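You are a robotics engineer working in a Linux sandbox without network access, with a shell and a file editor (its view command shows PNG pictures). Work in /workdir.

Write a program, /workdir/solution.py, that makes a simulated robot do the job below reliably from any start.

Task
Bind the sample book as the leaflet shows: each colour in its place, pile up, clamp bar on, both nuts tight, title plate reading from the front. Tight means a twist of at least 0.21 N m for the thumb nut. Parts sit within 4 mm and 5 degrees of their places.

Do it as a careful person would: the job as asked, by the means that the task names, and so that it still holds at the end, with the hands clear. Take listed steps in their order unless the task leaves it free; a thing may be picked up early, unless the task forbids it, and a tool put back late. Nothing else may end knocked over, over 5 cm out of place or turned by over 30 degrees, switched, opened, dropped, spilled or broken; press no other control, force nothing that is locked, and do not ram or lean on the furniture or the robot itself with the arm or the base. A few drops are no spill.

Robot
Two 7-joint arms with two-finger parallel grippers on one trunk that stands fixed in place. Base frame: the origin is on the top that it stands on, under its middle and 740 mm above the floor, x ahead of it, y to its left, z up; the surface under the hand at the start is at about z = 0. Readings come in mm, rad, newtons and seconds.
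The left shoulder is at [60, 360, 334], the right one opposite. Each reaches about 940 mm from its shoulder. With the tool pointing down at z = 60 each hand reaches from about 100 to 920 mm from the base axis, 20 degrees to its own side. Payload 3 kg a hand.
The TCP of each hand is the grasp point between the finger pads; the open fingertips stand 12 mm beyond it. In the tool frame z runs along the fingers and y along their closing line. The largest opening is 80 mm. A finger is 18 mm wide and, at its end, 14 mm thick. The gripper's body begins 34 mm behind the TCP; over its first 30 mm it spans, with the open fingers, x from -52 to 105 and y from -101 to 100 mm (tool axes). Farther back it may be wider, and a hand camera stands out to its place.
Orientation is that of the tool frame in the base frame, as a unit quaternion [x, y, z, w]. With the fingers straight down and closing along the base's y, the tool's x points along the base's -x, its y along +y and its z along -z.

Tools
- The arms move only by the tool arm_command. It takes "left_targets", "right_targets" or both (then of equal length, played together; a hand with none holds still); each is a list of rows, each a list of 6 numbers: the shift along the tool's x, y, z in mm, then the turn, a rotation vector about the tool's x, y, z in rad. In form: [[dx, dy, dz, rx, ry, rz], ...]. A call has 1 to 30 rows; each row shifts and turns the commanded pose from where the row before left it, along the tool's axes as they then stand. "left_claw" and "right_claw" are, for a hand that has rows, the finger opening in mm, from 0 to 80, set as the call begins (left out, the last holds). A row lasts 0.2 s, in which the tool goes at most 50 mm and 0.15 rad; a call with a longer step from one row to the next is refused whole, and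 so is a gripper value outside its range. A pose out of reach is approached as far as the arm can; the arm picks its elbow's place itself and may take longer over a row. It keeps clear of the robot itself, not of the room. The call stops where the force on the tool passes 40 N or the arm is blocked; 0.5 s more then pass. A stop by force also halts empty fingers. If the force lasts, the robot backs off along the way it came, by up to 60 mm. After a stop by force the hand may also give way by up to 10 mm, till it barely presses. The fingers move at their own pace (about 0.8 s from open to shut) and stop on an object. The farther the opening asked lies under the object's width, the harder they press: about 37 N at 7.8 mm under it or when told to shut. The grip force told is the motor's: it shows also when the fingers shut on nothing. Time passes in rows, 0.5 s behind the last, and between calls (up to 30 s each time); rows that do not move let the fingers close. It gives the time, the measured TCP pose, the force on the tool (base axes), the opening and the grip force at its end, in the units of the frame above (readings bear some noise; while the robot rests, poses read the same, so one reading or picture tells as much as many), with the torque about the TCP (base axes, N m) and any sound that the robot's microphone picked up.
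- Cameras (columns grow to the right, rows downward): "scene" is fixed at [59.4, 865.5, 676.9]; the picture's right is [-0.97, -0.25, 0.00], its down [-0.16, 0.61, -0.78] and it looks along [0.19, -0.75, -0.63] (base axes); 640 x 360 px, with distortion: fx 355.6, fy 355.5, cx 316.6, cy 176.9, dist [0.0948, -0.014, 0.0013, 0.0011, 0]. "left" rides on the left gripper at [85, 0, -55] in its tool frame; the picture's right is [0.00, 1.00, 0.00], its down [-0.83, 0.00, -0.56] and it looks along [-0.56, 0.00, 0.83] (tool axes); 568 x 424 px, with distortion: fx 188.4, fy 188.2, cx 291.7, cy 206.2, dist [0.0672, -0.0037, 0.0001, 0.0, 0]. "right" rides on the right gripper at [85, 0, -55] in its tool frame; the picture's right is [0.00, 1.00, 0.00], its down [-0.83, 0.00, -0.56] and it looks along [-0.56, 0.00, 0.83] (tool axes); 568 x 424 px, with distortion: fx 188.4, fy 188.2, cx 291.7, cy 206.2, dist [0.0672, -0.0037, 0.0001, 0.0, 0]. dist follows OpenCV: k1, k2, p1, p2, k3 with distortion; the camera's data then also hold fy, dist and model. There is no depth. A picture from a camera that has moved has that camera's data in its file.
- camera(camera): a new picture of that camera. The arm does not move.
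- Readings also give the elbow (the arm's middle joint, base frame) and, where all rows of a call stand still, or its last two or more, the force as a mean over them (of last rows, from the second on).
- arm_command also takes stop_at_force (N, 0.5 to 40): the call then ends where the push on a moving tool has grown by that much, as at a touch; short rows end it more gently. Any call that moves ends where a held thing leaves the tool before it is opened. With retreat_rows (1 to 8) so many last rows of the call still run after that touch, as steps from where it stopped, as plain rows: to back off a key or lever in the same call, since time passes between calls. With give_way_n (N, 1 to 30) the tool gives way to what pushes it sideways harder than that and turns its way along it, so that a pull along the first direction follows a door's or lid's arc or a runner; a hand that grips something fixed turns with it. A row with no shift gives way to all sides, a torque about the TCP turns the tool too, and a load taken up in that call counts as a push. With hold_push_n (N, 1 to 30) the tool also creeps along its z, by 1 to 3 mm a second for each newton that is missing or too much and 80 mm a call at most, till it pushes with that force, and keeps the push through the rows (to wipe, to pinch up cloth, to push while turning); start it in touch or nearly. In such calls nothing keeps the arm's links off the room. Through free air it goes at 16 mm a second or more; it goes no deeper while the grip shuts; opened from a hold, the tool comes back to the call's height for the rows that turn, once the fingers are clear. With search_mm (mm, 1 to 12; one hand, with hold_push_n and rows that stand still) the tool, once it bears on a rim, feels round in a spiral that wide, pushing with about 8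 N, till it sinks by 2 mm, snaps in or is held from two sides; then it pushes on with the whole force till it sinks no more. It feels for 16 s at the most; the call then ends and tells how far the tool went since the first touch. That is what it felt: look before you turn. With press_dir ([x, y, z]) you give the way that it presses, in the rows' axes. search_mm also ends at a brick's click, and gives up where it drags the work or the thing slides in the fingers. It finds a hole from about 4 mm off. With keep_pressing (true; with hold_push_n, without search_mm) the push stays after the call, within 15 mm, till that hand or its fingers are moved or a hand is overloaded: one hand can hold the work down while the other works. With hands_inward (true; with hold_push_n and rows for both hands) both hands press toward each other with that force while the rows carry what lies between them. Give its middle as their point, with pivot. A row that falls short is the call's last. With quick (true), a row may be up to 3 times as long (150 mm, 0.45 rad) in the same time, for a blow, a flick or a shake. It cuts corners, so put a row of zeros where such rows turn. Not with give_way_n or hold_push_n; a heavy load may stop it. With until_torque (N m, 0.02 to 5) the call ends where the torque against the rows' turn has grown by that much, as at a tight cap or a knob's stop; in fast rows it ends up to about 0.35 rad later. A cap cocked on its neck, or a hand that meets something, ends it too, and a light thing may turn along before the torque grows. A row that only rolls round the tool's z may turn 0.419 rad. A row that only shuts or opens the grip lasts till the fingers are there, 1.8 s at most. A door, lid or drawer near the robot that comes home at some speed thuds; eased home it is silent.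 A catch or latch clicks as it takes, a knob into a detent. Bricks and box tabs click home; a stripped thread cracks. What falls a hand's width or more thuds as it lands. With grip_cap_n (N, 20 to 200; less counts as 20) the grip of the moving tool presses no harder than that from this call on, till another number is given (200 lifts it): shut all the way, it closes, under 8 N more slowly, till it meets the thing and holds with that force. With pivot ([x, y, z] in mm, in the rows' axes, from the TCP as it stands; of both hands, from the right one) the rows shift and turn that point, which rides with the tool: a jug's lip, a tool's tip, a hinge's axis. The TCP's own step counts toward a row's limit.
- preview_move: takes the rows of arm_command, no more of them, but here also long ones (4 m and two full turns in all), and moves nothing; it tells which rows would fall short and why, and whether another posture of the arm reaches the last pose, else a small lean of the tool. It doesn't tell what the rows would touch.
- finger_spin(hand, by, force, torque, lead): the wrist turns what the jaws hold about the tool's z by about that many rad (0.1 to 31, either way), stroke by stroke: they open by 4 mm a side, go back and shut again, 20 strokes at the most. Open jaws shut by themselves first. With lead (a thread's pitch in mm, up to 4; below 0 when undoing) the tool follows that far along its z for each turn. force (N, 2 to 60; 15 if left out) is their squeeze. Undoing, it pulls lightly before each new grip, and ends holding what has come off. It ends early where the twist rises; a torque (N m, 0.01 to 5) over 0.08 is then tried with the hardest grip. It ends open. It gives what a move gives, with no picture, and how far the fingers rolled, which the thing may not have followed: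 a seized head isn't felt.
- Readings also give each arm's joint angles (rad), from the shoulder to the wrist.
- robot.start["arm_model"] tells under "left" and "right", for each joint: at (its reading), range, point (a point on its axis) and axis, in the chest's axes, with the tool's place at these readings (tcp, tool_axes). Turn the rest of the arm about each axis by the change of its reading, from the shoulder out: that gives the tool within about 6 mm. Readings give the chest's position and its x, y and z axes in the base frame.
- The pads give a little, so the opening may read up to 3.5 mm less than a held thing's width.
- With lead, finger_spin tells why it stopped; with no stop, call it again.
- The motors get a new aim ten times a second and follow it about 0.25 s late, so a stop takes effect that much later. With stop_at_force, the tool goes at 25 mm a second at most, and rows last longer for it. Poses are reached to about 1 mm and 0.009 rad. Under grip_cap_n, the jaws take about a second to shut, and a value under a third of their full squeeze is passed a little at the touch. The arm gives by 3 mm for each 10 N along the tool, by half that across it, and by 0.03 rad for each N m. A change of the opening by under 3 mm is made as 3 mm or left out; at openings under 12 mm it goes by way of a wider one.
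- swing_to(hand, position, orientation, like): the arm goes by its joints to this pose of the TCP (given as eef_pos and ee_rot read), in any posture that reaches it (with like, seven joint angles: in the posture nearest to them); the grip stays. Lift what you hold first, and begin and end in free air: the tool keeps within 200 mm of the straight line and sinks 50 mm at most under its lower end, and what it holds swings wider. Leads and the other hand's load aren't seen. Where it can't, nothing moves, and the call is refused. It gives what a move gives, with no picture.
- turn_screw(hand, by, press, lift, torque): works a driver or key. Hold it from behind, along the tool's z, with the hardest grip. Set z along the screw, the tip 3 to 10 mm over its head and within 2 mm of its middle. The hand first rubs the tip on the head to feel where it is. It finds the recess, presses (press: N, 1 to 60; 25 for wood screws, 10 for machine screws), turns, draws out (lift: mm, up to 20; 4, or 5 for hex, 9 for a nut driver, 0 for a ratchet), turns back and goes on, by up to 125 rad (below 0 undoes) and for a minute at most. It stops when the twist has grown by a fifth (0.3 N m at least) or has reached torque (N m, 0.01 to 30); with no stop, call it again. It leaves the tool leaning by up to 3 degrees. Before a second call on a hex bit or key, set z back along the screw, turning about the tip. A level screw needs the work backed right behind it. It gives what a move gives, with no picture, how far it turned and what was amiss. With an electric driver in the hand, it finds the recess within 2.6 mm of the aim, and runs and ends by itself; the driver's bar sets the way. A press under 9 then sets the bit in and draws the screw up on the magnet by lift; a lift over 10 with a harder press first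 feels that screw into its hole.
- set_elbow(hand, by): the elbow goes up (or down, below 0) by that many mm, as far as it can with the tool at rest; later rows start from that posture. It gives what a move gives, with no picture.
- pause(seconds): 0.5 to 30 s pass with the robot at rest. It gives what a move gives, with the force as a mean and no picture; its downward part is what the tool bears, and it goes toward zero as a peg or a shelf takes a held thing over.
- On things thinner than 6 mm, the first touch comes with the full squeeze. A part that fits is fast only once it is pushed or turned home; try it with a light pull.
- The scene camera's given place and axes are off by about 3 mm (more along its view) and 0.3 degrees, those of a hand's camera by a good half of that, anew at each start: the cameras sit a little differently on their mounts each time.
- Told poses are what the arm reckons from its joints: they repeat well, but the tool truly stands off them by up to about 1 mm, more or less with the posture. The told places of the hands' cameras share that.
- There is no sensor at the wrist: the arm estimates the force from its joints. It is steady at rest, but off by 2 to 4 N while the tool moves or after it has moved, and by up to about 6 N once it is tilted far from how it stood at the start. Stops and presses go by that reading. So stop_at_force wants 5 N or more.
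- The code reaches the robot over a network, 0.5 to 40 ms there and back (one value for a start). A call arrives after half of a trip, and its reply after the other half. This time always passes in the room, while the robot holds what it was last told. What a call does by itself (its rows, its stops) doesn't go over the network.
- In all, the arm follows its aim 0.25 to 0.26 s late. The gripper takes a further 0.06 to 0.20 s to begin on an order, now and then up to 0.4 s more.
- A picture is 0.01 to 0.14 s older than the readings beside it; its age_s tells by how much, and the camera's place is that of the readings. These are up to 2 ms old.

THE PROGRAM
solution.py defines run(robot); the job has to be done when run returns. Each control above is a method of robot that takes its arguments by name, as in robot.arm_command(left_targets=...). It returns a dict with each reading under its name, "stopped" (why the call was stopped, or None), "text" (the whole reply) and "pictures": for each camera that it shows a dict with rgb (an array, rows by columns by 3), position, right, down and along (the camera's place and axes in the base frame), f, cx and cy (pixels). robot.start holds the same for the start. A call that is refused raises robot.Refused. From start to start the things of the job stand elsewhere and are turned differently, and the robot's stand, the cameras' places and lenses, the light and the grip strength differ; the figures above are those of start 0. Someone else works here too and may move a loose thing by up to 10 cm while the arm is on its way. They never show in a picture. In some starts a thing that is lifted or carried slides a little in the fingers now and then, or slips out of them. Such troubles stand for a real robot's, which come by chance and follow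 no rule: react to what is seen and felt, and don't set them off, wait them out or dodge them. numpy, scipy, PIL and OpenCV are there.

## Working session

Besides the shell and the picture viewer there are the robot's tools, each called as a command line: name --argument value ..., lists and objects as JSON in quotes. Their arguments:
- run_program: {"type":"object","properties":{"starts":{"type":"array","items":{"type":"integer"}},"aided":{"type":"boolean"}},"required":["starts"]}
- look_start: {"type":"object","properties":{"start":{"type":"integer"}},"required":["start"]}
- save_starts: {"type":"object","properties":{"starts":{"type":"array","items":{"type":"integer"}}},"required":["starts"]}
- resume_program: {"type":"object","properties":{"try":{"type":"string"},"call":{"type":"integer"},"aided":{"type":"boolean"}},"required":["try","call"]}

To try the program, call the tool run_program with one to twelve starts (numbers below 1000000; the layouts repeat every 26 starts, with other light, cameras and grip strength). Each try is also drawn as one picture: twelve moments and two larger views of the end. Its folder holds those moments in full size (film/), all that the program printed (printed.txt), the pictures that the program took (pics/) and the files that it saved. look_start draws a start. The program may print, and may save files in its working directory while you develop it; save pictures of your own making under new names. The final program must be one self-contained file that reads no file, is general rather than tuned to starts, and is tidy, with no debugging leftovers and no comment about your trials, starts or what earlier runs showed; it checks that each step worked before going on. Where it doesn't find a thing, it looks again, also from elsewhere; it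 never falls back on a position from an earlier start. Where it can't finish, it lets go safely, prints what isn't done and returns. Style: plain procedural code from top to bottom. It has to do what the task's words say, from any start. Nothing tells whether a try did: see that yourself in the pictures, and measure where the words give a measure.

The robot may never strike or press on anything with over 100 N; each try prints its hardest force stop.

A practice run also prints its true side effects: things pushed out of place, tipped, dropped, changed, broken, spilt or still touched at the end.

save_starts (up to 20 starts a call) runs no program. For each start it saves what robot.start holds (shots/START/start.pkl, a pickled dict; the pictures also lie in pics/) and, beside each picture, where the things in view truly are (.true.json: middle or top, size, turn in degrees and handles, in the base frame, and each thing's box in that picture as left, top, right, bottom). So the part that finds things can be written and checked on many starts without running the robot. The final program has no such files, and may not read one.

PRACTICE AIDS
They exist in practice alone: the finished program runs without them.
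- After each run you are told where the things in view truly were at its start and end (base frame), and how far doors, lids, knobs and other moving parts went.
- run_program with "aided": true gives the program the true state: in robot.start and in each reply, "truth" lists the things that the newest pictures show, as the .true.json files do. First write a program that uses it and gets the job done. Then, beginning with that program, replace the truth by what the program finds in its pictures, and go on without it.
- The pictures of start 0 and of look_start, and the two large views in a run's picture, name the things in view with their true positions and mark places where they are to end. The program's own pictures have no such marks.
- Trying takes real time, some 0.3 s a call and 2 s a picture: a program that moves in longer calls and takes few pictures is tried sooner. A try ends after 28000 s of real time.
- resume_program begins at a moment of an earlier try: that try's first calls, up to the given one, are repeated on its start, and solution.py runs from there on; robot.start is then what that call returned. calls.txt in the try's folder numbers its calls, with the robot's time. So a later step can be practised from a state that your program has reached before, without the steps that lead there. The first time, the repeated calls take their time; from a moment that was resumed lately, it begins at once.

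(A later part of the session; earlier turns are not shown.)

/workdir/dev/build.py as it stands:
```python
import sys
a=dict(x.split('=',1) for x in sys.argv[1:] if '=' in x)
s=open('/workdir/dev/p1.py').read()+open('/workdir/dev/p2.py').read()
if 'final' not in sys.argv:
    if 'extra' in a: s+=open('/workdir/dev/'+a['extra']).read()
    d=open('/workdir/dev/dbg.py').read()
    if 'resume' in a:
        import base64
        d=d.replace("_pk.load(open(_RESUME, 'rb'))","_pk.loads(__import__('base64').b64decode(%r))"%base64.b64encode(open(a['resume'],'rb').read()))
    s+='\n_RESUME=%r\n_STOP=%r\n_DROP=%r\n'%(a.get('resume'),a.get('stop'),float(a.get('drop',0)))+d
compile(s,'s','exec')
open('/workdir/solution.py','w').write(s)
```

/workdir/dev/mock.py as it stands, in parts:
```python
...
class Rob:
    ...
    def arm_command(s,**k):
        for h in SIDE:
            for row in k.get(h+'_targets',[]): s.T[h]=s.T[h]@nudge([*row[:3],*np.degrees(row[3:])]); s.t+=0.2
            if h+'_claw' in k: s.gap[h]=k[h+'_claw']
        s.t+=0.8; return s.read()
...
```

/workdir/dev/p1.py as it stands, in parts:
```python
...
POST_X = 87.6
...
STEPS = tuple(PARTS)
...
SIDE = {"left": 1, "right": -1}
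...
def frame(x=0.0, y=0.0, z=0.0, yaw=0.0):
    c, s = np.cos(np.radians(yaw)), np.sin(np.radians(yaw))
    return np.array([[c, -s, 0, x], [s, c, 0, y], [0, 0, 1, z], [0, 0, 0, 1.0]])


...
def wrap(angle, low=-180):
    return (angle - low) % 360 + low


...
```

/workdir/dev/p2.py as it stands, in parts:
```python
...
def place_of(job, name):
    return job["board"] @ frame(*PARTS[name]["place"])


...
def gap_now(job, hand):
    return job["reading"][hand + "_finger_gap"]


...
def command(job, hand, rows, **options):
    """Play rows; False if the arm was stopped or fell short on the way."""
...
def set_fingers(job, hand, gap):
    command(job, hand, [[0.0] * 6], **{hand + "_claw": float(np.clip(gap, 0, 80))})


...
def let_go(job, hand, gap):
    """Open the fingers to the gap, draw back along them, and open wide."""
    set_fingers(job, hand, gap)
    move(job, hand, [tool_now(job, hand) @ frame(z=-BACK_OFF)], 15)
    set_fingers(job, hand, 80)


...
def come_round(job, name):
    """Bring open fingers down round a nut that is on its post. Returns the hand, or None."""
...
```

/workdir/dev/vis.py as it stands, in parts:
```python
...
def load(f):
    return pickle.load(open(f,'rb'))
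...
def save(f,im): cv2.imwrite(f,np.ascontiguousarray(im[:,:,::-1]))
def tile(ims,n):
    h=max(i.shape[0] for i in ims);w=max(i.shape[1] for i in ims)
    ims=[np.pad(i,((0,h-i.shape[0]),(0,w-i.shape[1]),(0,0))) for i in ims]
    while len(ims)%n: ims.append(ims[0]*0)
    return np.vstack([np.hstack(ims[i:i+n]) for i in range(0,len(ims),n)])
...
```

run_program --starts '[140,141,142,143,144,145,146,147,148,149,150,151]'

```text
start 140: the program ran to its end; ended at 1158 s after 819 calls; force stops 0; side effects: none; picture: runs/043_start140/film.png
truly, at the start (base frame, mm): grey swatch middle [375.0, -191.0, 5.0], turned -89.0 degrees; brown swatch middle [426.0, 130.0, 5.0], turned -86.0 degrees; red swatch middle [422.0, 295.0, 5.0], turned -81.0 degrees; blue swatch middle [403.0, -355.0, 5.0], turned -136.0 degrees; beige swatch middle [542.0, -425.0, 5.0], turned 22.0 degrees; orange swatch middle [563.0, 412.0, 5.0], turned 65.0 degrees; green swatch middle [275.0, -497.0, 5.0], turned -64.0 degrees; purple swatch middle [266.0, 237.0, 5.0], turned -87.0 degrees; clamp bar middle [228.0, 486.0, 5.0], turned -151.0 degrees; title plate middle [246.0, -383.0, 7.0], turned 5.0 degrees; thumb nut middle [302.0, 311.0, 8.0], turned -5.0 degrees; leaflet middle [625.0, -29.0, 133.0], turned -90.0 degrees; sample board middle [340.0, -15.0, 39.0], turned -90.0 degrees
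truly, at the end (base frame, mm): grey swatch middle [364.0, 29.0, 16.0], turned -90.0 degrees; brown swatch middle [364.0, -56.0, 16.0], turned -90.0 degrees; red swatch middle [374.0, 29.0, 24.0], turned -90.0 degrees; blue swatch middle [375.0, -56.0, 24.0], turned -90.0 degrees; beige swatch middle [385.0, 29.0, 33.0], turned -91.0 degrees; orange swatch middle [386.0, -56.0, 33.0], turned -90.0 degrees; green swatch middle [397.0, 29.0, 42.0], turned -91.0 degrees; purple swatch middle [397.0, -56.0, 42.0], turned -90.0 degrees; black swatch middle [407.0, 29.0, 51.0], turned -91.0 degrees; yellow swatch middle [408.0, -57.0, 51.0], turned -91.0 degrees; clamp bar middle [431.0, -14.0, 61.0], turned 90.0 degrees; title plate middle [258.0, -13.0, 18.0], turned -90.0 degrees; thumb nut middle [431.0, -71.0, 73.0], turned -107.0 degrees; thumb nut middle [432.0, 43.0, 73.0], turned 153.0 degrees; green packet middle [220.0, 798.0, 9.0], turned -93.0 degrees; pink tin middle [310.0, 798.0, 9.0], turned -90.0 degrees
truly, parts that move: kit box inner wall turns from 90 (shut) to 0 (open) degrees: -0 at the start, -0 to -0 on the way, -0 at the end; kit box wall top turns from 90 (shut) to 0 (open) degrees: -0 at the start, -0 to -0 on the way, -0 at the end; kit box front wall turns from 90 (shut) to 0 (open) degrees: -0 at the start, -0 to -0 on the way, -0 at the end
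The sample book is bound.

start 141: the program ran to its end; ended at 1234 s after 804 calls; force stops 0; side effects: none; picture: runs/043_start141/film.png
truly, at the start (base frame, mm): grey swatch middle [371.0, -118.0, 5.0], turned -93.0 degrees; brown swatch middle [353.0, 194.0, 5.0], turned -97.0 degrees; red swatch middle [382.0, 299.0, 5.0], turned -76.0 degrees; blue swatch middle [334.0, -228.0, 5.0], turned -96.0 degrees; beige swatch middle [519.0, -315.0, 5.0], turned -42.0 degrees; orange swatch middle [483.0, 465.0, 5.0], turned -101.0 degrees; green swatch middle [193.0, -265.0, 5.0], turned 156.0 degrees; purple swatch middle [109.0, 175.0, 5.0], turned -138.0 degrees; black swatch middle [106.0, 39.0, 5.0], turned -69.0 degrees; yellow swatch middle [125.0, -116.0, 5.0], turned -79.0 degrees; clamp bar middle [342.0, 516.0, 5.0], turned -85.0 degrees; title plate middle [218.0, -439.0, 7.0], turned -124.0 degrees; thumb nut middle [350.0, 381.0, 8.0], turned 103.0 degrees; thumb nut middle [342.0, -305.0, 8.0], turned 138.0 degrees; leaflet middle [575.0, 39.0, 133.0], turned -90.0 degrees
truly, at the end (base frame, mm): grey swatch middle [307.0, 79.0, 16.0], turned -90.0 degrees; brown swatch middle [308.0, -6.0, 16.0], turned -90.0 degrees; red swatch middle [318.0, 79.0, 24.0], turned -90.0 degrees; blue swatch middle [319.0, -7.0, 24.0], turned -90.0 degrees; beige swatch middle [329.0, 80.0, 33.0], turned -90.0 degrees; orange swatch middle [329.0, -6.0, 33.0], turned -90.0 degrees; green swatch middle [340.0, 79.0, 42.0], turned -90.0 degrees; purple swatch middle [340.0, -6.0, 42.0], turned -90.0 degrees; black swatch middle [351.0, 79.0, 51.0], turned -89.0 degrees; yellow swatch middle [351.0, -7.0, 51.0], turned -90.0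 degrees; clamp bar middle [375.0, 36.0, 61.0], turned 90.0 degrees; title plate middle [202.0, 36.0, 18.0], turned -90.0 degrees; thumb nut middle [375.0, 93.0, 73.0], turned 88.0 degrees; thumb nut middle [375.0, -21.0, 73.0], turned 175.0 degrees; pink tin middle [260.0, 848.0, 9.0], turned -90.0 degrees; kit box inner wall middle [190.0, 952.0, 2.0], turned to -0.0 degrees (shut 90.0, open 0.0)
truly, parts that move: kit box inner wall turns from 90 (shut) to 0 (open) degrees: -0 at the start, -0 to -0 on the way, -0 at the end
The sample book is bound.

start 142: the program ran to its end; ended at 1144 s after 738 calls; force stops 0; side effects: none; picture: runs/043_start142/film.png
truly, at the start (base frame, mm): grey swatch middle [360.0, -215.0, 5.0], turned -96.0 degrees; brown swatch middle [402.0, 92.0, 5.0], turned -100.0 degrees; red swatch middle [438.0, 190.0, 5.0], turned -90.0 degrees; blue swatch middle [358.0, -311.0, 5.0], turned -82.0 degrees; beige swatch middle [357.0, -602.0, 5.0], turned 99.0 degrees; orange swatch middle [451.0, 297.0, 5.0], turned 86.0 degrees; green swatch middle [208.0, -304.0, 5.0], turned 49.0 degrees; purple swatch middle [139.0, 43.0, 5.0], turned -133.0 degrees; black swatch middle [244.0, 118.0, 5.0], turned -176.0 degrees; yellow swatch middle [224.0, -494.0, 5.0], turned 44.0 degrees; clamp bar middle [361.0, 448.0, 5.0], turned -32.0 degrees; title plate middle [414.0, -486.0, 7.0], turned 176.0 degrees; thumb nut middle [352.0, 313.0, 8.0], turned 106.0 degrees; thumb nut middle [363.0, -384.0, 8.0], turned -73.0 degrees; leaflet middle [629.0, -65.0, 133.0], turned -90.0 degrees; sample board middle [340.0, -65.0, 39.0], turned -90.0 degrees
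truly, at the end (base frame, mm): grey swatch middle [361.0, -21.0, 16.0], turned -90.0 degrees; brown swatch middle [361.0, -107.0, 16.0], turned -90.0 degrees; red swatch middle [371.0, -22.0, 24.0], turned -90.0 degrees; blue swatch middle [371.0, -108.0, 24.0], turned -89.0 degrees; beige swatch middle [382.0, -21.0, 33.0], turned -90.0 degrees; orange swatch middle [382.0, -107.0, 33.0], turned -89.0 degrees; green swatch middle [393.0, -22.0, 42.0], turned -90.0 degrees; purple swatch middle [394.0, -107.0, 42.0], turned -89.0 degrees; black swatch middle [403.0, -22.0, 51.0], turned -90.0 degrees; yellow swatch middle [405.0, -107.0, 51.0], turned -89.0 degrees; clamp bar middle [428.0, -64.0, 61.0], turned -89.0 degrees; title plate middle [254.0, -65.0, 18.0], turned -90.0 degrees; thumb nut middle [428.0, -121.0, 73.0], turned 8.0 degrees; thumb nut middle [428.0, -7.0, 73.0], turned -105.0 degrees; green packet middle [220.0, 748.0, 9.0], turned -93.0 degrees; pink tin middle [310.0, 748.0, 9.0], turned -90.0 degrees
truly, parts that move: kit box left front ear turns from 90 (shut) to 0 (open) degrees: -0 at the start, -0 to -0 on the way, -0 at the end
The sample book is bound.

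start 143: the program ran to its end; ended at 1177 s after 810 calls; force stops 0; side effects: none; picture: runs/043_start143/film.png
truly, at the start (base frame, mm): grey swatch middle [432.0, -283.0, 5.0], turned -85.0 degrees; brown swatch middle [395.0, 62.0, 5.0], turned -88.0 degrees; red swatch middle [394.0, 153.0, 5.0], turned -90.0 degrees; blue swatch middle [551.0, -379.0, 5.0], turned 88.0 degrees; beige swatch middle [510.0, -546.0, 5.0], turned -62.0 degrees; orange swatch middle [498.0, 264.0, 5.0], turned 74.0 degrees; green swatch middle [251.0, -314.0, 5.0], turned -48.0 degrees; purple swatch middle [86.0, 160.0, 5.0], turned -116.0 degrees; black swatch middle [222.0, 61.0, 5.0], turned 69.0 degrees; yellow swatch middle [306.0, -506.0, 5.0], turned 12.0 degrees; clamp bar middle [315.0, 335.0, 5.0], turned 49.0 degrees; title plate middle [393.0, -446.0, 7.0], turned -99.0 degrees; thumb nut middle [292.0, 146.0, 8.0], turned 12.0 degrees; thumb nut middle [272.0, -429.0, 8.0], turned 163.0 degrees; leaflet middle [629.0, -115.0, 133.0], turned -90.0 degrees; sample board middle [340.0, -115.0, 39.0], turned -90.0 degrees
truly, at the end (base frame, mm): grey swatch middle [360.0, -75.0, 16.0], turned -91.0 degrees; brown swatch middle [357.0, -160.0, 16.0], turned -91.0 degrees; red swatch middle [369.0, -73.0, 24.0], turned -91.0 degrees; blue swatch middle [368.0, -160.0, 24.0], turned -91.0 degrees; beige swatch middle [380.0, -74.0, 33.0], turned -91.0 degrees; orange swatch middle [379.0, -160.0, 33.0], turned -91.0 degrees; green swatch middle [391.0, -74.0, 42.0], turned -91.0 degrees; purple swatch middle [390.0, -160.0, 42.0], turned -91.0 degrees; black swatch middle [402.0, -75.0, 51.0], turned -91.0 degrees; yellow swatch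 middle [401.0, -160.0, 51.0], turned -91.0 degrees; clamp bar middle [426.0, -117.0, 61.0], turned 89.0 degrees; title plate middle [252.0, -115.0, 18.0], turned -91.0 degrees; thumb nut middle [425.0, -175.0, 73.0], turned 26.0 degrees; thumb nut middle [427.0, -61.0, 73.0], turned 160.0 degrees; pink tin middle [310.0, 698.0, 9.0], turned -90.0 degrees
truly, parts that move: kit box inner wall turns from 90 (shut) to 0 (open) degrees: -0 at the start, -0 to -0 on the way, -0 at the end
The sample book is bound.

start 144: the program ran to its end; ended at 1305 s after 795 calls; force stops 0; side effects: none; picture: runs/043_start144/film.png
truly, at the start (base frame, mm): grey swatch middle [407.0, -276.0, 5.0], turned -95.0 degrees; brown swatch middle [429.0, 35.0, 5.0], turned -89.0 degrees; red swatch middle [442.0, 125.0, 5.0], turned -85.0 degrees; blue swatch middle [332.0, -370.0, 5.0], turned -85.0 degrees; beige swatch middle [483.0, -412.0, 5.0], turned 107.0 degrees; orange swatch middle [536.0, 229.0, 5.0], turned -72.0 degrees; green swatch middle [92.0, -149.0, 5.0], turned 48.0 degrees; purple swatch middle [325.0, 141.0, 5.0], turned -179.0 degrees; black swatch middle [213.0, 29.0, 5.0], turned -88.0 degrees; yellow swatch middle [188.0, -280.0, 5.0], turned -64.0 degrees; clamp bar middle [402.0, 357.0, 5.0], turned -105.0 degrees; title plate middle [435.0, -548.0, 7.0], turned 19.0 degrees; thumb nut middle [248.0, 165.0, 8.0], turned -87.0 degrees; thumb nut middle [212.0, -423.0, 8.0], turned 81.0 degrees; leaflet middle [629.0, -115.0, 133.0], turned -90.0 degrees; sample board middle [340.0, -115.0, 39.0], turned -90.0 degrees
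truly, at the end (base frame, mm): grey swatch middle [359.0, -72.0, 16.0], turned -90.0 degrees; brown swatch middle [358.0, -158.0, 16.0], turned -90.0 degrees; red swatch middle [368.0, -73.0, 24.0], turned -90.0 degrees; blue swatch middle [369.0, -159.0, 24.0], turned -90.0 degrees; beige swatch middle [379.0, -72.0, 33.0], turned -90.0 degrees; orange swatch middle [380.0, -159.0, 33.0], turned -90.0 degrees; green swatch middle [390.0, -72.0, 42.0], turned -90.0 degrees; purple swatch middle [391.0, -158.0, 42.0], turned -90.0 degrees; black swatch middle [402.0, -73.0, 51.0], turned -90.0 degrees; yellow swatch middle [402.0, -158.0, 51.0], turned -90.0 degrees; clamp bar middle [426.0, -116.0, 61.0], turned 90.0 degrees; title plate middle [252.0, -114.0, 18.0], turned -90.0 degrees; thumb nut middle [426.0, -172.0, 73.0], turned 168.0 degrees; thumb nut middle [426.0, -58.0, 73.0], turned 78.0 degrees; green packet middle [220.0, 698.0, 9.0], turned -93.0 degrees; pink tin middle [310.0, 698.0, 9.0], turned -90.0 degrees
The sample book is bound.

start 145: the program ran to its end; ended at 1162 s after 721 calls; force stops 0; side effects: none; picture: runs/043_start145/film.png
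truly, at the start (base frame, mm): grey swatch middle [396.0, -80.0, 5.0], turned -99.0 degrees; brown swatch middle [331.0, 282.0, 5.0], turned -83.0 degrees; red swatch middle [317.0, 586.0, 5.0], turned 98.0 degrees; blue swatch middle [436.0, -169.0, 5.0], turned -87.0 degrees; beige swatch middle [601.0, -316.0, 5.0], turned -122.0 degrees; orange swatch middle [544.0, 496.0, 5.0], turned 20.0 degrees; green swatch middle [200.0, -246.0, 5.0], turned -89.0 degrees; purple swatch middle [539.0, 315.0, 5.0], turned -83.0 degrees; black swatch middle [127.0, 145.0, 5.0], turned 125.0 degrees; yellow swatch middle [131.0, -39.0, 5.0], turned 87.0 degrees; clamp bar middle [350.0, 510.0, 5.0], turned 0.0 degrees; title plate middle [246.0, -379.0, 7.0], turned -73.0 degrees; thumb nut middle [265.0, 410.0, 8.0], turned 51.0 degrees; leaflet middle [623.0, 43.0, 133.0], turned -91.0 degrees; sample board middle [340.0, 85.0, 39.0], turned -90.0 degrees
truly, at the end (base frame, mm): grey swatch middle [359.0, 126.0, 16.0], turned -90.0 degrees; brown swatch middle [360.0, 41.0, 16.0], turned -90.0 degrees; red swatch middle [370.0, 127.0, 24.0], turned -90.0 degrees; blue swatch middle [370.0, 40.0, 24.0], turned -90.0 degrees; beige swatch middle [382.0, 126.0, 33.0], turned -90.0 degrees; orange swatch middle [382.0, 40.0, 33.0], turned -90.0 degrees; green swatch middle [392.0, 127.0, 42.0], turned -90.0 degrees; purple swatch middle [392.0, 40.0, 42.0], turned -90.0 degrees; black swatch middle [403.0, 127.0, 51.0], turned -90.0 degrees; yellow swatch middle [403.0, 41.0, 51.0], turned -90.0 degrees; clamp bar middle [428.0, 83.0, 61.0], turned -90.0 degrees; title plate middle [253.0, 84.0, 18.0], turned -90.0 degrees; thumb nut middle [427.0, 141.0, 73.0], turned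 10.0 degrees; thumb nut middle [428.0, 27.0, 73.0], turned 46.0 degrees; green packet middle [220.0, 898.0, 9.0], turned -93.0 degrees; pink tin middle [310.0, 898.0, 9.0], turned -90.0 degrees
The sample book is bound.

start 146: the program ran to its end; ended at 1202 s after 1123 calls; force stops 0; side effects: none; picture: runs/043_start146/film.png
truly, at the start (base frame, mm): grey swatch middle [380.0, -79.0, 5.0], turned -95.0 degrees; brown swatch middle [431.0, 259.0, 5.0], turned -88.0 degrees; red swatch middle [396.0, 342.0, 5.0], turned -82.0 degrees; blue swatch middle [425.0, -163.0, 5.0], turned -87.0 degrees; beige swatch middle [519.0, -325.0, 5.0], turned -109.0 degrees; orange swatch middle [359.0, 432.0, 5.0], turned -99.0 degrees; green swatch middle [150.0, 96.0, 5.0], turned 38.0 degrees; purple swatch middle [196.0, 481.0, 5.0], turned 93.0 degrees; black swatch middle [265.0, 247.0, 5.0], turned 66.0 degrees; yellow swatch middle [194.0, -272.0, 5.0], turned 13.0 degrees; clamp bar middle [359.0, 549.0, 5.0], turned 26.0 degrees; title plate middle [338.0, -353.0, 7.0], turned -73.0 degrees; thumb nut middle [262.0, 380.0, 8.0], turned -148.0 degrees; thumb nut middle [386.0, -234.0, 8.0], turned -30.0 degrees; leaflet middle [629.0, 85.0, 133.0], turned -90.0 degrees; sample board middle [340.0, 85.0, 39.0], turned -90.0 degrees
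truly, at the end (base frame, mm): grey swatch middle [359.0, 126.0, 16.0], turned -90.0 degrees; brown swatch middle [359.0, 40.0, 16.0], turned -90.0 degrees; red swatch middle [369.0, 126.0, 24.0], turned -90.0 degrees; blue swatch middle [369.0, 40.0, 24.0], turned -90.0 degrees; beige swatch middle [380.0, 126.0, 33.0], turned -90.0 degrees; orange swatch middle [380.0, 41.0, 33.0], turned -90.0 degrees; green swatch middle [391.0, 125.0, 42.0], turned -90.0 degrees; purple swatch middle [392.0, 41.0, 42.0], turned -90.0 degrees; black swatch middle [402.0, 125.0, 51.0], turned -90.0 degrees; yellow swatch middle [403.0, 41.0, 51.0], turned -90.0 degrees; clamp bar middle [427.0, 83.0, 61.0], turned -90.0 degrees; title plate middle [253.0, 84.0, 18.0], turned -90.0 degrees; thumb nut middle [427.0, 140.0, 73.0], turned 102.0 degrees; thumb nut middle [426.0, 26.0, 73.0], turned -72.0 degrees; kit box inner wall middle [240.0, 1002.0, 2.0], turned to -0.0 degrees (shut 90.0, open 0.0)
truly, parts that move: kit box inner wall turns from 90 (shut) to 0 (open) degrees: -0 at the start, -0 to -0 on the way, -0 at the end
The sample book is bound.

start 147: the program ran to its end; ended at 1204 s after 782 calls; force stops 0; side effects: none; picture: runs/043_start147/film.png
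truly, at the start (base frame, mm): grey swatch middle [384.0, -56.0, 5.0], turned -90.0 degrees; brown swatch middle [395.0, 232.0, 5.0], turned -96.0 degrees; red swatch middle [412.0, 341.0, 5.0], turned 92.0 degrees; blue swatch middle [426.0, -134.0, 5.0], turned -90.0 degrees; beige swatch middle [563.0, -261.0, 5.0], turned 136.0 degrees; orange swatch middle [225.0, 443.0, 5.0], turned 82.0 degrees; green swatch middle [107.0, -177.0, 5.0], turned -20.0 degrees; purple swatch middle [558.0, 442.0, 5.0], turned 116.0 degrees; black swatch middle [223.0, 274.0, 5.0], turned -154.0 degrees; clamp bar middle [374.0, 611.0, 5.0], turned 2.0 degrees; title plate middle [383.0, -358.0, 7.0], turned -9.0 degrees; thumb nut middle [380.0, 438.0, 8.0], turned -105.0 degrees; leaflet middle [621.0, 88.0, 133.0], turned -90.0 degrees; sample board middle [340.0, 85.0, 39.0], turned -90.0 degrees
truly, at the end (base frame, mm): grey swatch middle [360.0, 131.0, 16.0], turned -89.0 degrees; brown swatch middle [360.0, 46.0, 16.0], turned -89.0 degrees; red swatch middle [370.0, 131.0, 24.0], turned -89.0 degrees; blue swatch middle [372.0, 45.0, 24.0], turned -89.0 degrees; beige swatch middle [381.0, 132.0, 33.0], turned -89.0 degrees; orange swatch middle [384.0, 47.0, 33.0], turned -89.0 degrees; green swatch middle [392.0, 132.0, 42.0], turned -90.0 degrees; purple swatch middle [393.0, 47.0, 42.0], turned -89.0 degrees; black swatch middle [403.0, 132.0, 51.0], turned -90.0 degrees; yellow swatch middle [405.0, 46.0, 51.0], turned -89.0 degrees; clamp bar middle [429.0, 90.0, 61.0], turned -89.0 degrees; title plate middle [254.0, 87.0, 18.0], turned -89.0 degrees; thumb nut middle [429.0, 33.0, 73.0], turned -141.0 degrees; thumb nut middle [427.0, 147.0, 73.0], turned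 147.0 degrees; green packet middle [220.0, 898.0, 9.0], turned -93.0 degrees; pink tin middle [310.0, 898.0, 9.0], turned -90.0 degrees
truly, parts that move: kit box inner wall turns from 90 (shut) to 0 (open) degrees: -0 at the start, -0 to -0 on the way, -0 at the end
The sample book is bound.

start 148: the program ran to its end; ended at 1190 s after 771 calls; force stops 0; side effects: none; picture: runs/043_start148/film.png
truly, at the start (base frame, mm): grey swatch middle [428.0, 24.0, 5.0], turned -79.0 degrees; brown swatch middle [399.0, 345.0, 5.0], turned -85.0 degrees; red swatch middle [441.0, 435.0, 5.0], turned -97.0 degrees; blue swatch middle [418.0, -66.0, 5.0], turned -92.0 degrees; beige swatch middle [420.0, -281.0, 5.0], turned 66.0 degrees; orange swatch middle [490.0, 535.0, 5.0], turned -88.0 degrees; green swatch middle [123.0, -161.0, 5.0], turned 127.0 degrees; purple swatch middle [157.0, 486.0, 5.0], turned 177.0 degrees; black swatch middle [145.0, 190.0, 5.0], turned 147.0 degrees; yellow swatch middle [143.0, -24.0, 5.0], turned -165.0 degrees; clamp bar middle [347.0, 633.0, 5.0], turned -11.0 degrees; title plate middle [270.0, -330.0, 7.0], turned -28.0 degrees; thumb nut middle [350.0, 529.0, 8.0], turned -46.0 degrees; thumb nut middle [370.0, -134.0, 8.0], turned 92.0 degrees; leaflet middle [629.0, 185.0, 133.0], turned -90.0 degrees; sample board middle [340.0, 185.0, 39.0], turned -90.0 degrees
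truly, at the end (base frame, mm): grey swatch middle [359.0, 229.0, 16.0], turned -90.0 degrees; brown swatch middle [359.0, 144.0, 16.0], turned -90.0 degrees; red swatch middle [370.0, 230.0, 24.0], turned -91.0 degrees; blue swatch middle [370.0, 143.0, 24.0], turned -90.0 degrees; beige swatch middle [381.0, 229.0, 33.0], turned -90.0 degrees; orange swatch middle [382.0, 143.0, 33.0], turned -90.0 degrees; green swatch middle [392.0, 229.0, 42.0], turned -90.0 degrees; purple swatch middle [392.0, 143.0, 42.0], turned -90.0 degrees; black swatch middle [403.0, 230.0, 51.0], turned -90.0 degrees; yellow swatch middle [403.0, 144.0, 51.0], turned -90.0 degrees; clamp bar middle [427.0, 187.0, 61.0], turned -90.0 degrees; title plate middle [253.0, 187.0, 18.0], turned -90.0 degrees; thumb nut middle [428.0, 243.0, 73.0], turned -95.0 degrees; thumb nut middle [427.0, 129.0, 73.0], turned 36.0 degrees
The sample book is bound.

start 149: the program ran to its end; ended at 1438 s after 1021 calls; force stops 0; side effects: none; picture: runs/043_start149/film.png
truly, at the start (base frame, mm): grey swatch middle [367.0, -286.0, 5.0], turned -89.0 degrees; brown swatch middle [371.0, 54.0, 5.0], turned -91.0 degrees; red swatch middle [315.0, 144.0, 5.0], turned 94.0 degrees; blue swatch middle [460.0, -363.0, 5.0], turned -94.0 degrees; beige swatch middle [486.0, -462.0, 5.0], turned 85.0 degrees; orange swatch middle [571.0, 218.0, 5.0], turned -8.0 degrees; green swatch middle [241.0, -379.0, 5.0], turned -91.0 degrees; purple swatch middle [157.0, -125.0, 5.0], turned -26.0 degrees; black swatch middle [137.0, 16.0, 5.0], turned 124.0 degrees; yellow swatch middle [347.0, -494.0, 5.0], turned 28.0 degrees; clamp bar middle [335.0, 391.0, 5.0], turned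 -178.0 degrees; title plate middle [224.0, -539.0, 7.0], turned 32.0 degrees; thumb nut middle [277.0, 275.0, 8.0], turned -100.0 degrees; thumb nut middle [247.0, -454.0, 8.0], turned 66.0 degrees; leaflet middle [624.0, -105.0, 133.0], turned -90.0 degrees; sample board middle [340.0, -115.0, 39.0], turned -90.0 degrees
truly, at the end (base frame, mm): grey swatch middle [357.0, -71.0, 16.0], turned -89.0 degrees; brown swatch middle [359.0, -157.0, 16.0], turned -88.0 degrees; red swatch middle [368.0, -70.0, 24.0], turned -90.0 degrees; blue swatch middle [369.0, -158.0, 24.0], turned -89.0 degrees; beige swatch middle [380.0, -70.0, 33.0], turned -89.0 degrees; orange swatch middle [380.0, -157.0, 33.0], turned -89.0 degrees; green swatch middle [390.0, -69.0, 42.0], turned -90.0 degrees; purple swatch middle [391.0, -157.0, 42.0], turned -89.0 degrees; black swatch middle [401.0, -70.0, 51.0], turned -90.0 degrees; yellow swatch middle [402.0, -155.0, 51.0], turned -89.0 degrees; clamp bar middle [426.0, -112.0, 61.0], turned 91.0 degrees; title plate middle [252.0, -115.0, 18.0], turned -90.0 degrees; thumb nut middle [427.0, -169.0, 73.0], turned 153.0 degrees; thumb nut middle [425.0, -55.0, 73.0], turned 76.0 degrees
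truly, parts that move: kit box inner wall turns from 90 (shut) to 0 (open) degrees: -0 at the start, -0 to -0 on the way, -0 at the end
The sample book is bound.

start 150: the program ran to its end; ended at 1097 s after 689 calls; force stops 0; side effects: none; picture: runs/043_start150/film.png
truly, at the start (base frame, mm): grey swatch middle [430.0, -169.0, 5.0], turned -85.0 degrees; brown swatch middle [382.0, 148.0, 5.0], turned -86.0 degrees; red swatch middle [518.0, 251.0, 5.0], turned -83.0 degrees; blue swatch middle [477.0, -277.0, 5.0], turned -91.0 degrees; beige swatch middle [559.0, -412.0, 5.0], turned 135.0 degrees; orange swatch middle [392.0, 340.0, 5.0], turned -83.0 degrees; green swatch middle [142.0, -193.0, 5.0], turned 120.0 degrees; purple swatch middle [90.0, 222.0, 5.0], turned -168.0 degrees; black swatch middle [209.0, 235.0, 5.0], turned 20.0 degrees; yellow swatch middle [150.0, 45.0, 5.0], turned -109.0 degrees; clamp bar middle [381.0, 476.0, 5.0], turned 66.0 degrees; title plate middle [356.0, -322.0, 7.0], turned 104.0 degrees; thumb nut middle [291.0, 383.0, 8.0], turned -175.0 degrees; thumb nut middle [426.0, -403.0, 8.0], turned -120.0 degrees; leaflet middle [629.0, -15.0, 133.0], turned -90.0 degrees; sample board middle [340.0, -15.0, 39.0], turned -90.0 degrees
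truly, at the end (base frame, mm): grey swatch middle [360.0, 27.0, 16.0], turned -91.0 degrees; brown swatch middle [359.0, -59.0, 16.0], turned -90.0 degrees; red swatch middle [371.0, 28.0, 24.0], turned -91.0 degrees; blue swatch middle [370.0, -59.0, 24.0], turned -90.0 degrees; beige swatch middle [382.0, 28.0, 33.0], turned -91.0 degrees; orange swatch middle [381.0, -58.0, 33.0], turned -90.0 degrees; green swatch middle [393.0, 27.0, 42.0], turned -91.0 degrees; purple swatch middle [393.0, -58.0, 42.0], turned -91.0 degrees; black swatch middle [404.0, 27.0, 51.0], turned -91.0 degrees; yellow swatch middle [403.0, -59.0, 51.0], turned -91.0 degrees; clamp bar middle [428.0, -17.0, 61.0], turned -90.0 degrees; title plate middle [253.0, -15.0, 18.0], turned -91.0 degrees; thumb nut middle [429.0, 41.0, 73.0], turned 96.0 degrees; thumb nut middle [427.0, -73.0, 73.0], turned -146.0 degrees; green packet middle [220.0, 798.0, 9.0], turned -93.0 degrees; pink tin middle [310.0, 798.0, 9.0], turned -90.0 degrees
truly, parts that move: kit box inner wall turns from 90 (shut) to 0 (open) degrees: -0 at the start, -0 to -0 on the way, -0 at the end; kit box wall top turns from 90 (shut) to 0 (open) degrees: -0 at the start, -0 to -0 on the way, -0 at the end
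The sample book is bound.

start 151: the program ran to its end; ended at 1257 s after 792 calls; force stops 0; side effects: none; picture: runs/043_start151/film.png
truly, at the start (base frame, mm): grey swatch middle [386.0, -10.0, 5.0], turned -61.0 degrees; brown swatch middle [385.0, 347.0, 5.0], turned -96.0 degrees; red swatch middle [438.0, 440.0, 5.0], turned -90.0 degrees; blue swatch middle [635.0, -148.0, 5.0], turned -124.0 degrees; beige swatch middle [450.0, -294.0, 5.0], turned 107.0 degrees; orange swatch middle [456.0, 545.0, 5.0], turned -59.0 degrees; green swatch middle [220.0, -171.0, 5.0], turned -163.0 degrees; purple swatch middle [230.0, 385.0, 5.0], turned -163.0 degrees; black swatch middle [324.0, 528.0, 5.0], turned -60.0 degrees; yellow swatch middle [172.0, 29.0, 5.0], turned -23.0 degrees; title plate middle [375.0, -201.0, 7.0], turned -6.0 degrees; thumb nut middle [224.0, 523.0, 8.0], turned 87.0 degrees; thumb nut middle [316.0, -119.0, 8.0], turned -141.0 degrees; leaflet middle [629.0, 185.0, 133.0], turned -90.0 degrees; sample board middle [340.0, 185.0, 39.0], turned -90.0 degrees
truly, at the end (base frame, mm): grey swatch middle [363.0, 228.0, 16.0], turned -91.0 degrees; brown swatch middle [362.0, 141.0, 16.0], turned -91.0 degrees; red swatch middle [374.0, 227.0, 24.0], turned -91.0 degrees; blue swatch middle [372.0, 142.0, 24.0], turned -91.0 degrees; beige swatch middle [384.0, 228.0, 33.0], turned -91.0 degrees; orange swatch middle [383.0, 141.0, 33.0], turned -91.0 degrees; green swatch middle [395.0, 227.0, 42.0], turned -91.0 degrees; purple swatch middle [394.0, 141.0, 42.0], turned -91.0 degrees; black swatch middle [406.0, 226.0, 51.0], turned -91.0 degrees; yellow swatch middle [406.0, 141.0, 51.0],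 turned -91.0 degrees; clamp bar middle [430.0, 184.0, 61.0], turned 89.0 degrees; title plate middle [256.0, 186.0, 18.0], turned -91.0 degrees; thumb nut middle [431.0, 240.0, 73.0], turned 12.0 degrees; thumb nut middle [429.0, 126.0, 73.0], turned 140.0 degrees; green packet middle [220.0, 998.0, 9.0], turned -93.0 degrees; pink tin middle [310.0, 998.0, 9.0], turned -90.0 degrees
The sample book is bound.
```

View /workdir/runs/043_start149/film.png

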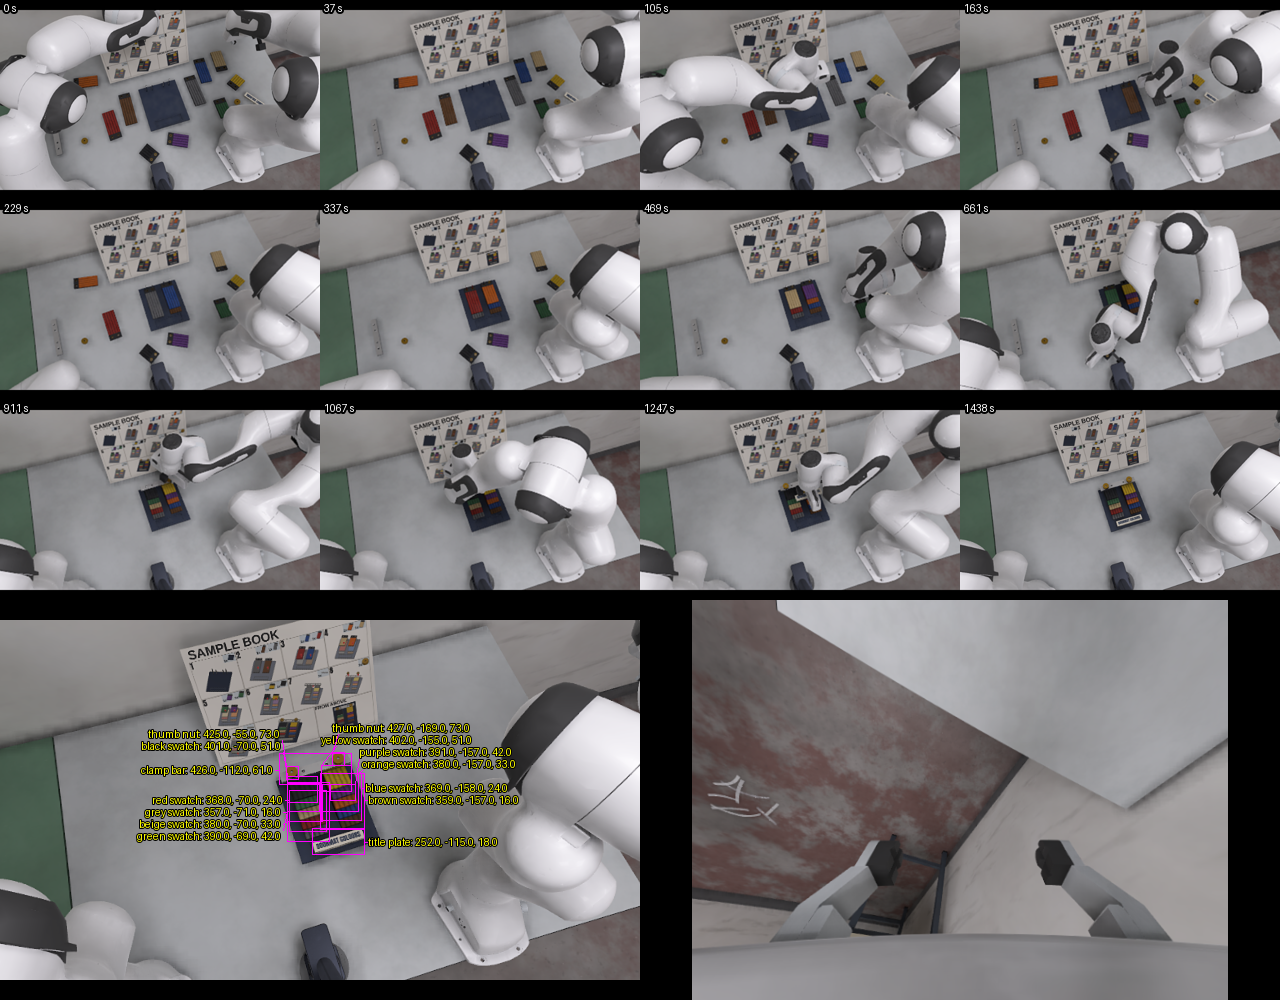

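```bash
cd /workdir; cp solution.py dev/final_043.py; ls runs/043_start149 runs/043_start149/film; ls runs/043_start149/pics | tail -4; cat dev/sheet.py; head -3 runs/043_start149/calls.txt; for s in $(seq 140 151); do echo $s $(ls runs/043_start$s/pics/*.png | wc -l) $(tail -1 runs/043_start$s/calls.txt); done
```

```text
runs/043_start149:
calls.txt
film
film.png
pics
printed.txt
solution.py

runs/043_start149/film:
00_0s.png
01_37s.png
02_105s.png
03_163s.png
04_229s.png
05_337s.png
06_469s.png
07_661s.png
08_911s.png
09_1067s.png
10_1247s.png
11_1438s.png
871_right.json
871_right.png
884_right.json
884_right.png
import sys,glob,cv2,vis
run=sys.argv[1]; ims=[]
for n in sys.argv[2:]:
    f=glob.glob('../runs/%s/pics/%03d_*.png'%(run,int(n)))[0]
    im=cv2.imread(f)[:,:,::-1].copy(); cv2.putText(im,n,(5,20),0,0.7,(255,255,0),2); ims.append(im)
vis.save('a.png',vis.tile(ims,3))
1 1.4 s arm_command
2 2.3 s arm_command
3 3.0 s arm_command
140 63 819 1158.2 s set_elbow
141 72 804 1233.7 s arm_command
142 63 738 1144.2 s arm_command
143 64 810 1176.5 s set_elbow
144 77 795 1305.2 s arm_command
145 65 721 1161.5 s set_elbow
146 66 1123 1201.9 s arm_command
147 63 782 1204.2 s set_elbow
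148 67 771 1189.9 s arm_command
149 74 1021 1438.5 s arm_command
150 61 689 1096.9 s set_elbow
151 73 792 1257.0 s set_elbow
```

```bash
cd /workdir/dev; python3 - <<'E'
import glob,cv2,vis,json,numpy as np,os
ims=[]
for s in range(140,152):
    fs=sorted(glob.glob('../runs/043_start%d/pics/*.png'%s),key=lambda f:int(os.path.basename(f).split('_')[0]))
    im=cv2.imread(fs[-1])[:,:,::-1].copy()[40:330,124:444]
    im=np.ascontiguousarray(im)
    cv2.putText(im,str(s),(5,20),0,0.7,(255,255,0),2); ims.append(im)
vis.save('a.png',vis.tile(ims,4))
E
```

```text
(no output)
```

View /workdir/dev/a.png

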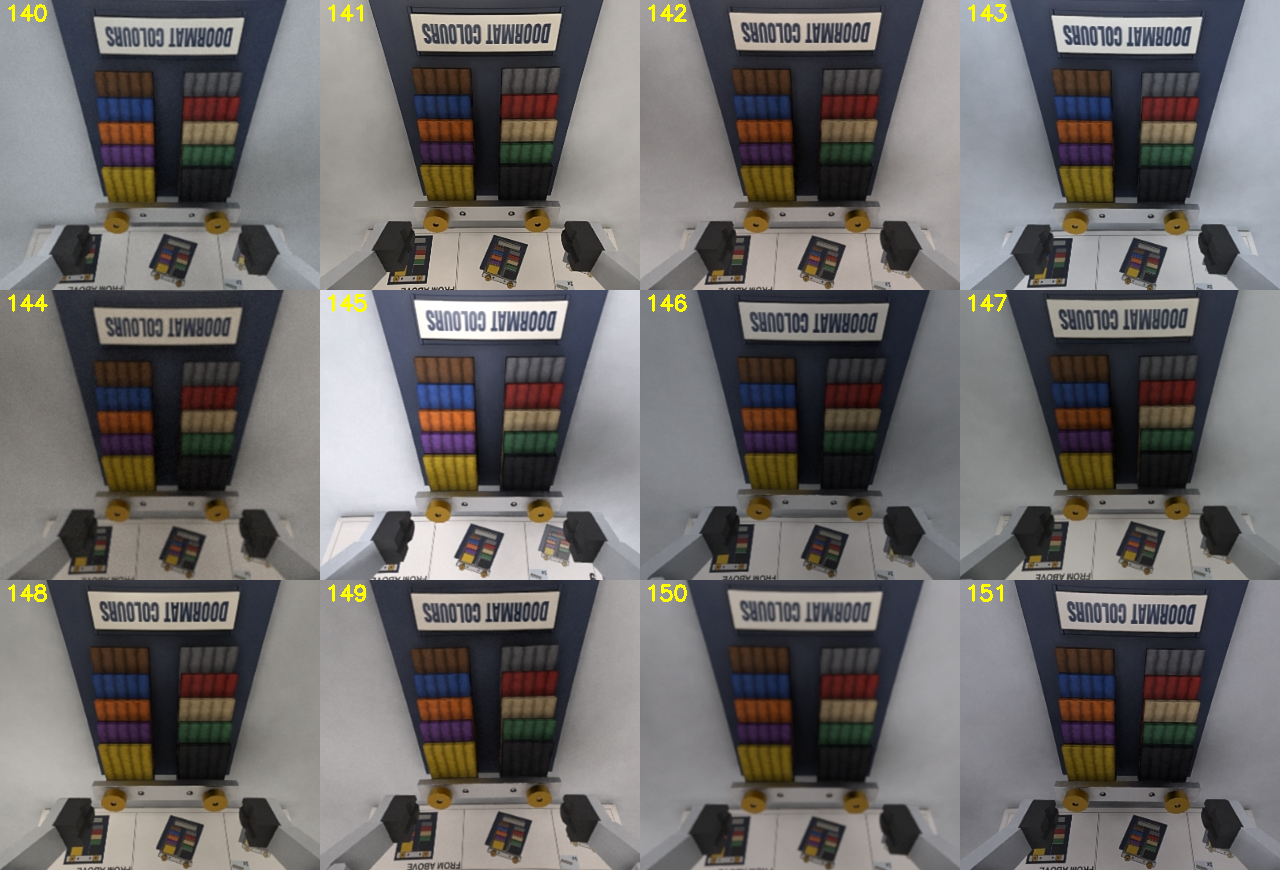

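```bash
cd /workdir/dev; cat ../runs/043_start149/pics/871_right.json | head -c 900; echo; python3 - <<'E'
import glob,json,numpy as np,os
for s in range(140,152):
    fs=sorted(glob.glob('../runs/043_start%d/pics/*.json'%s),key=lambda f:int(os.path.basename(f).split('_')[0]))
    fs=[f for f in fs if 'true' not in f]
    out=[]
    for f in fs:
        n=int(os.path.basename(f).split('_')[0])
        if n<60: continue
        j=json.load(open(f))
        k=[k for k in j if 'pos' in k][0]
        p=np.array(j[k]); al=np.array(j['along']); dn=np.array(j['down'])
        zt=0.83*al-0.56*dn; xt=-0.56*al-0.83*dn
        t=p-85*xt+55*zt
        lean=np.degrees(np.arccos(-zt[2]/np.linalg.norm(zt)))
        c='F' if t[2]>180 and lean>10 else 's' if 155<t[2]<175 or t[2]>250 else 'h' if 105<t[2]<125 else 't'
        out.append(c+(str(n) if c=='F' else ''))
    print(s,' '.join(out))
E
```

```text
{"position": [275.3, 3.7, 141.6], "right": [-0.7223, 0.6917, 0.0001], "down": [0.5735, 0.5989, 0.5589], "along": [0.3865, 0.4037, -0.8293], "f": 188.4, "cx": 291.7, "cy": 206.2, "fy": 188.2, "dist": [0.0672, -0.0037, 0.0001, 0.0, 0], "model": "radial", "age_s": 0.029}
140 t t t t h s t h s t h s t h s t h s t h s t h s t h s t h s t h s t h s t h s t t t h s t h s
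141 t t t t h s t h s t h s t h t s t h s t h s t h s t h s t h s t h s t t t h s s t h s t h s t t t h s t t t h s
142 t t t t h s t h s t t t h s t h s t h s t h s t h s t h s t h s t h s t h s t h s t h s t h s
143 t t t t h s t h s t h s t h s t h s t h s t h s t h s t h s t h s t h s t h s s t t t h s t h s
144 t t t t h s t h s t t t h s t h s t h s t h s s s t F291 t h s t h s t h s t h F400 t t t h s s t h s t h s t t t h s t t t h s
145 t t t t h s t h s t h s t h s t h s t h s t h s t h s t h s t h s t h s t h s t t t h s t t t h s
146 t t t t h s t h s t h s t h s t h s t h s t h s t h s s t t t h s t h s t h s t h s t t t h s t h s
147 t t t t h s t h s t h s t h s t h s t h s t h s t t h s t h s t h s t h s t h s t h s s t h s
148 t t t t F93 t h s t h s t h s t h s t h s t h s t t t h s t h s t h s t h s t h s t h s t F624 t h s t h s
149 t t t t t h s t h s t h s t h s t h s t h s t h s t h s t h s t t t t t t t h s t h s t h s t t t h s t h t s t h h s
150 t t t t h s t h s t h s t h s t h s t h s t h s t h s t h s t h s t h s t h s t h s t h s
151 t t t t h s t h s t h s t h s t h s t F242 t h s t t t h s t h s t t t h s t h s t h s t h s t t t h s t F797 t F816 t h s
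```

```bash
cd /workdir/dev; python3 - <<'E'
import glob,cv2,vis,json,numpy as np,os
ims=[]
for s,ns in ((144,(291,400)),(148,(93,624)),(151,(242,797,816))):
    fs=sorted(glob.glob('../runs/043_start%d/pics/*.png'%s),key=lambda f:int(os.path.basename(f).split('_')[0]))
    idx=[int(os.path.basename(f).split('_')[0]) for f in fs]
    for n in ns:
        i=idx.index(n)
        for k in (i-1,i):
            im=cv2.imread(fs[k])[:,:,::-1].copy()[0:340]
            im=np.ascontiguousarray(cv2.resize(im,None,fx=0.7,fy=0.7,interpolation=cv2.INTER_AREA))
            cv2.putText(im,'%d:%d'%(s,idx[k]),(5,20),0,0.6,(255,255,0),2); ims.append(im)
vis.save('a.png',vis.tile(ims,4))
E
```

```text
(no output)
```

View /workdir/dev/a.png

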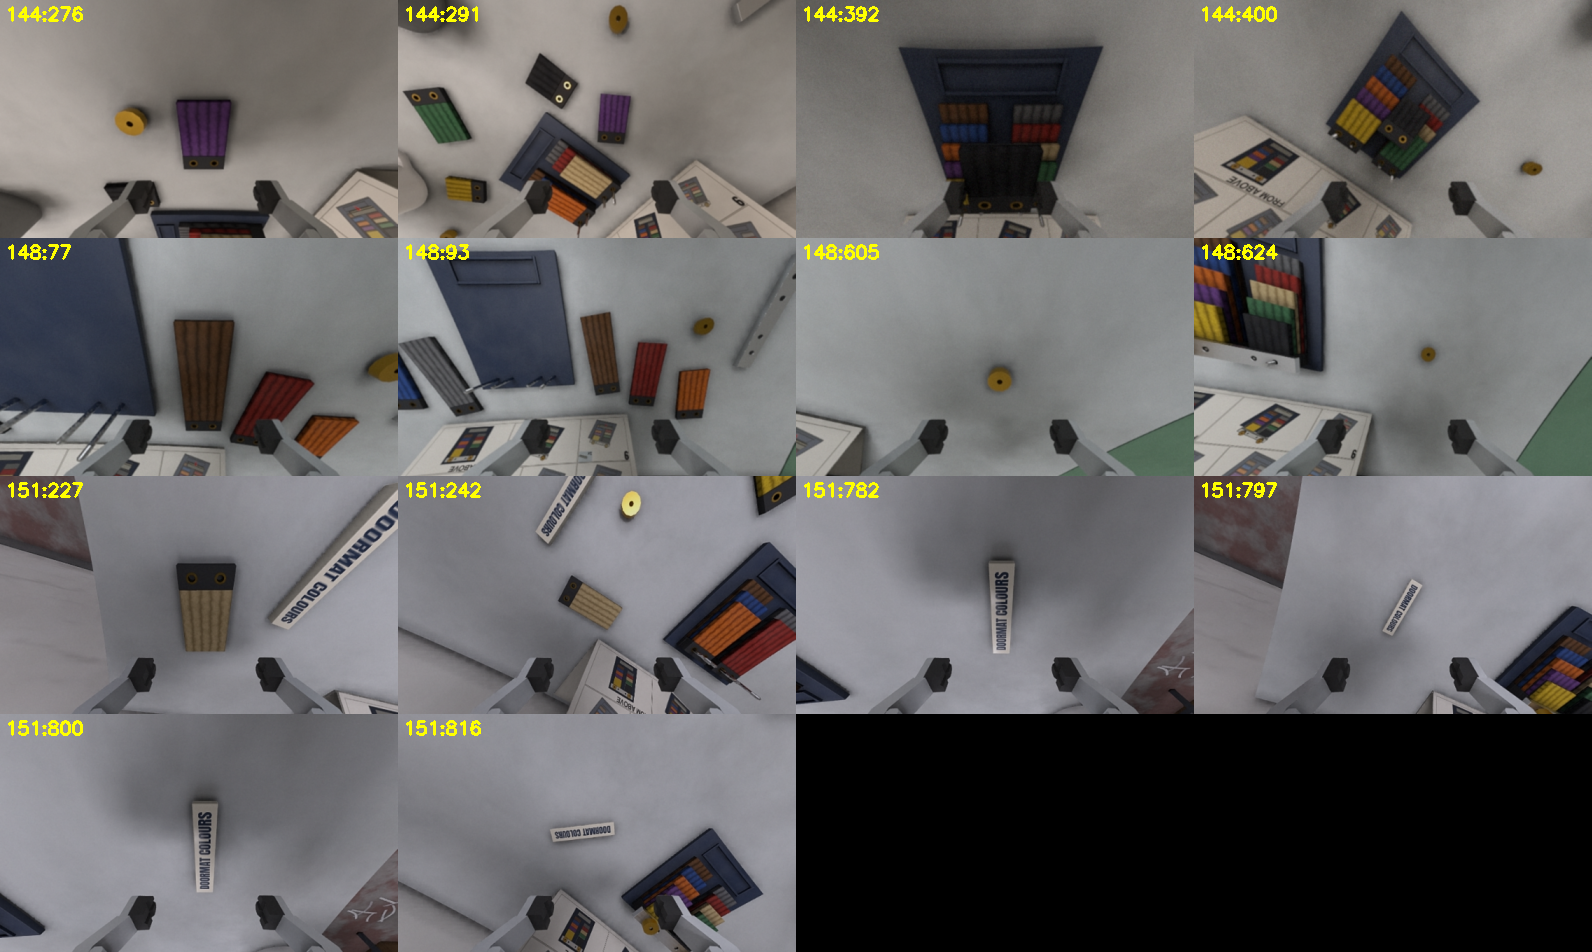

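```bash
cd /workdir; cat > dev/x10.py <<'E'


def run(robot):
    robot = robot.r
    job = dict(robot=robot, reading=robot.start, mount={hand: np.eye(4) for hand in SIDE}, tint={},
               board=None, leaflet=None, table=None, loose={}, placed={}, faults=[], tried=[], turned=0, deadline=1e9)
    job['reading'] = robot.arm_command(left_targets=[[0.] * 6])
    def nuts(cam): return sorted([t for t in robot.camera(camera=cam)['truth'] if 'nut' in t['name']], key=lambda t: t['centre'][1])
    a, b = [np.array(t['centre'], float) for t in nuts('scene')]
    yaw = np.degrees(np.arctan2(*(b - a)[1::-1])) - 90
    job['board'] = frame(*((a + b) / 2)[:2], 0, yaw) @ frame(-POST_X)
    job['table'] = job['board'][:2, 3].copy(); job['leaflet'] = frame(job['table'][0] + 185, job['table'][1])
    job['placed'] = {n: place_of(job, n) for n in STEPS}
    for name in ('first nut', 'second nut'):
        seat = job['placed'].pop(name)
        hand = come_round(job, name)
        def yaw_now():
            t = min(nuts(hand), key=lambda t: np.hypot(*(np.array(t['centre'][:2]) - seat[:2, 3]))); return t['yaw']
        idle = []
        for _ in range(8):
            command(job, hand, [[0, 0, 0, 0, 0, 0.04]]); idle.append(job['reading'][hand + '_ft_torque'][2])
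        free = np.mean(idle[2:])
        y0 = yaw_now()
        set_fingers(job, hand, 0)
        command(job, hand, [[0, 0, 2, 0, 0, 0]] * 2)
        rows = []
        for k in range(8):
            tw = []
            for _ in range(4):
                command(job, hand, [[0, 0, 0, 0, 0, 0.04]]); tw.append(job['reading'][hand + '_ft_torque'][2] - free)
            rows.append('%.2f/%.1f/%+.0f' % (np.mean(tw), gap_now(job, hand), -wrap(yaw_now() - y0)))
        print(name, hand, 'grip', job['reading'][hand + '_grip_force'], 'idle %.2f' % free, 'twist/gap/nut turned:', *rows)
        command(job, hand, [[0, 0, -4, 0, 0, 0]])
        let_go(job, hand, 44)
        job['placed'][name] = seat
E
python3 dev/build.py extra=x10.py
```

```text
(no output)
```

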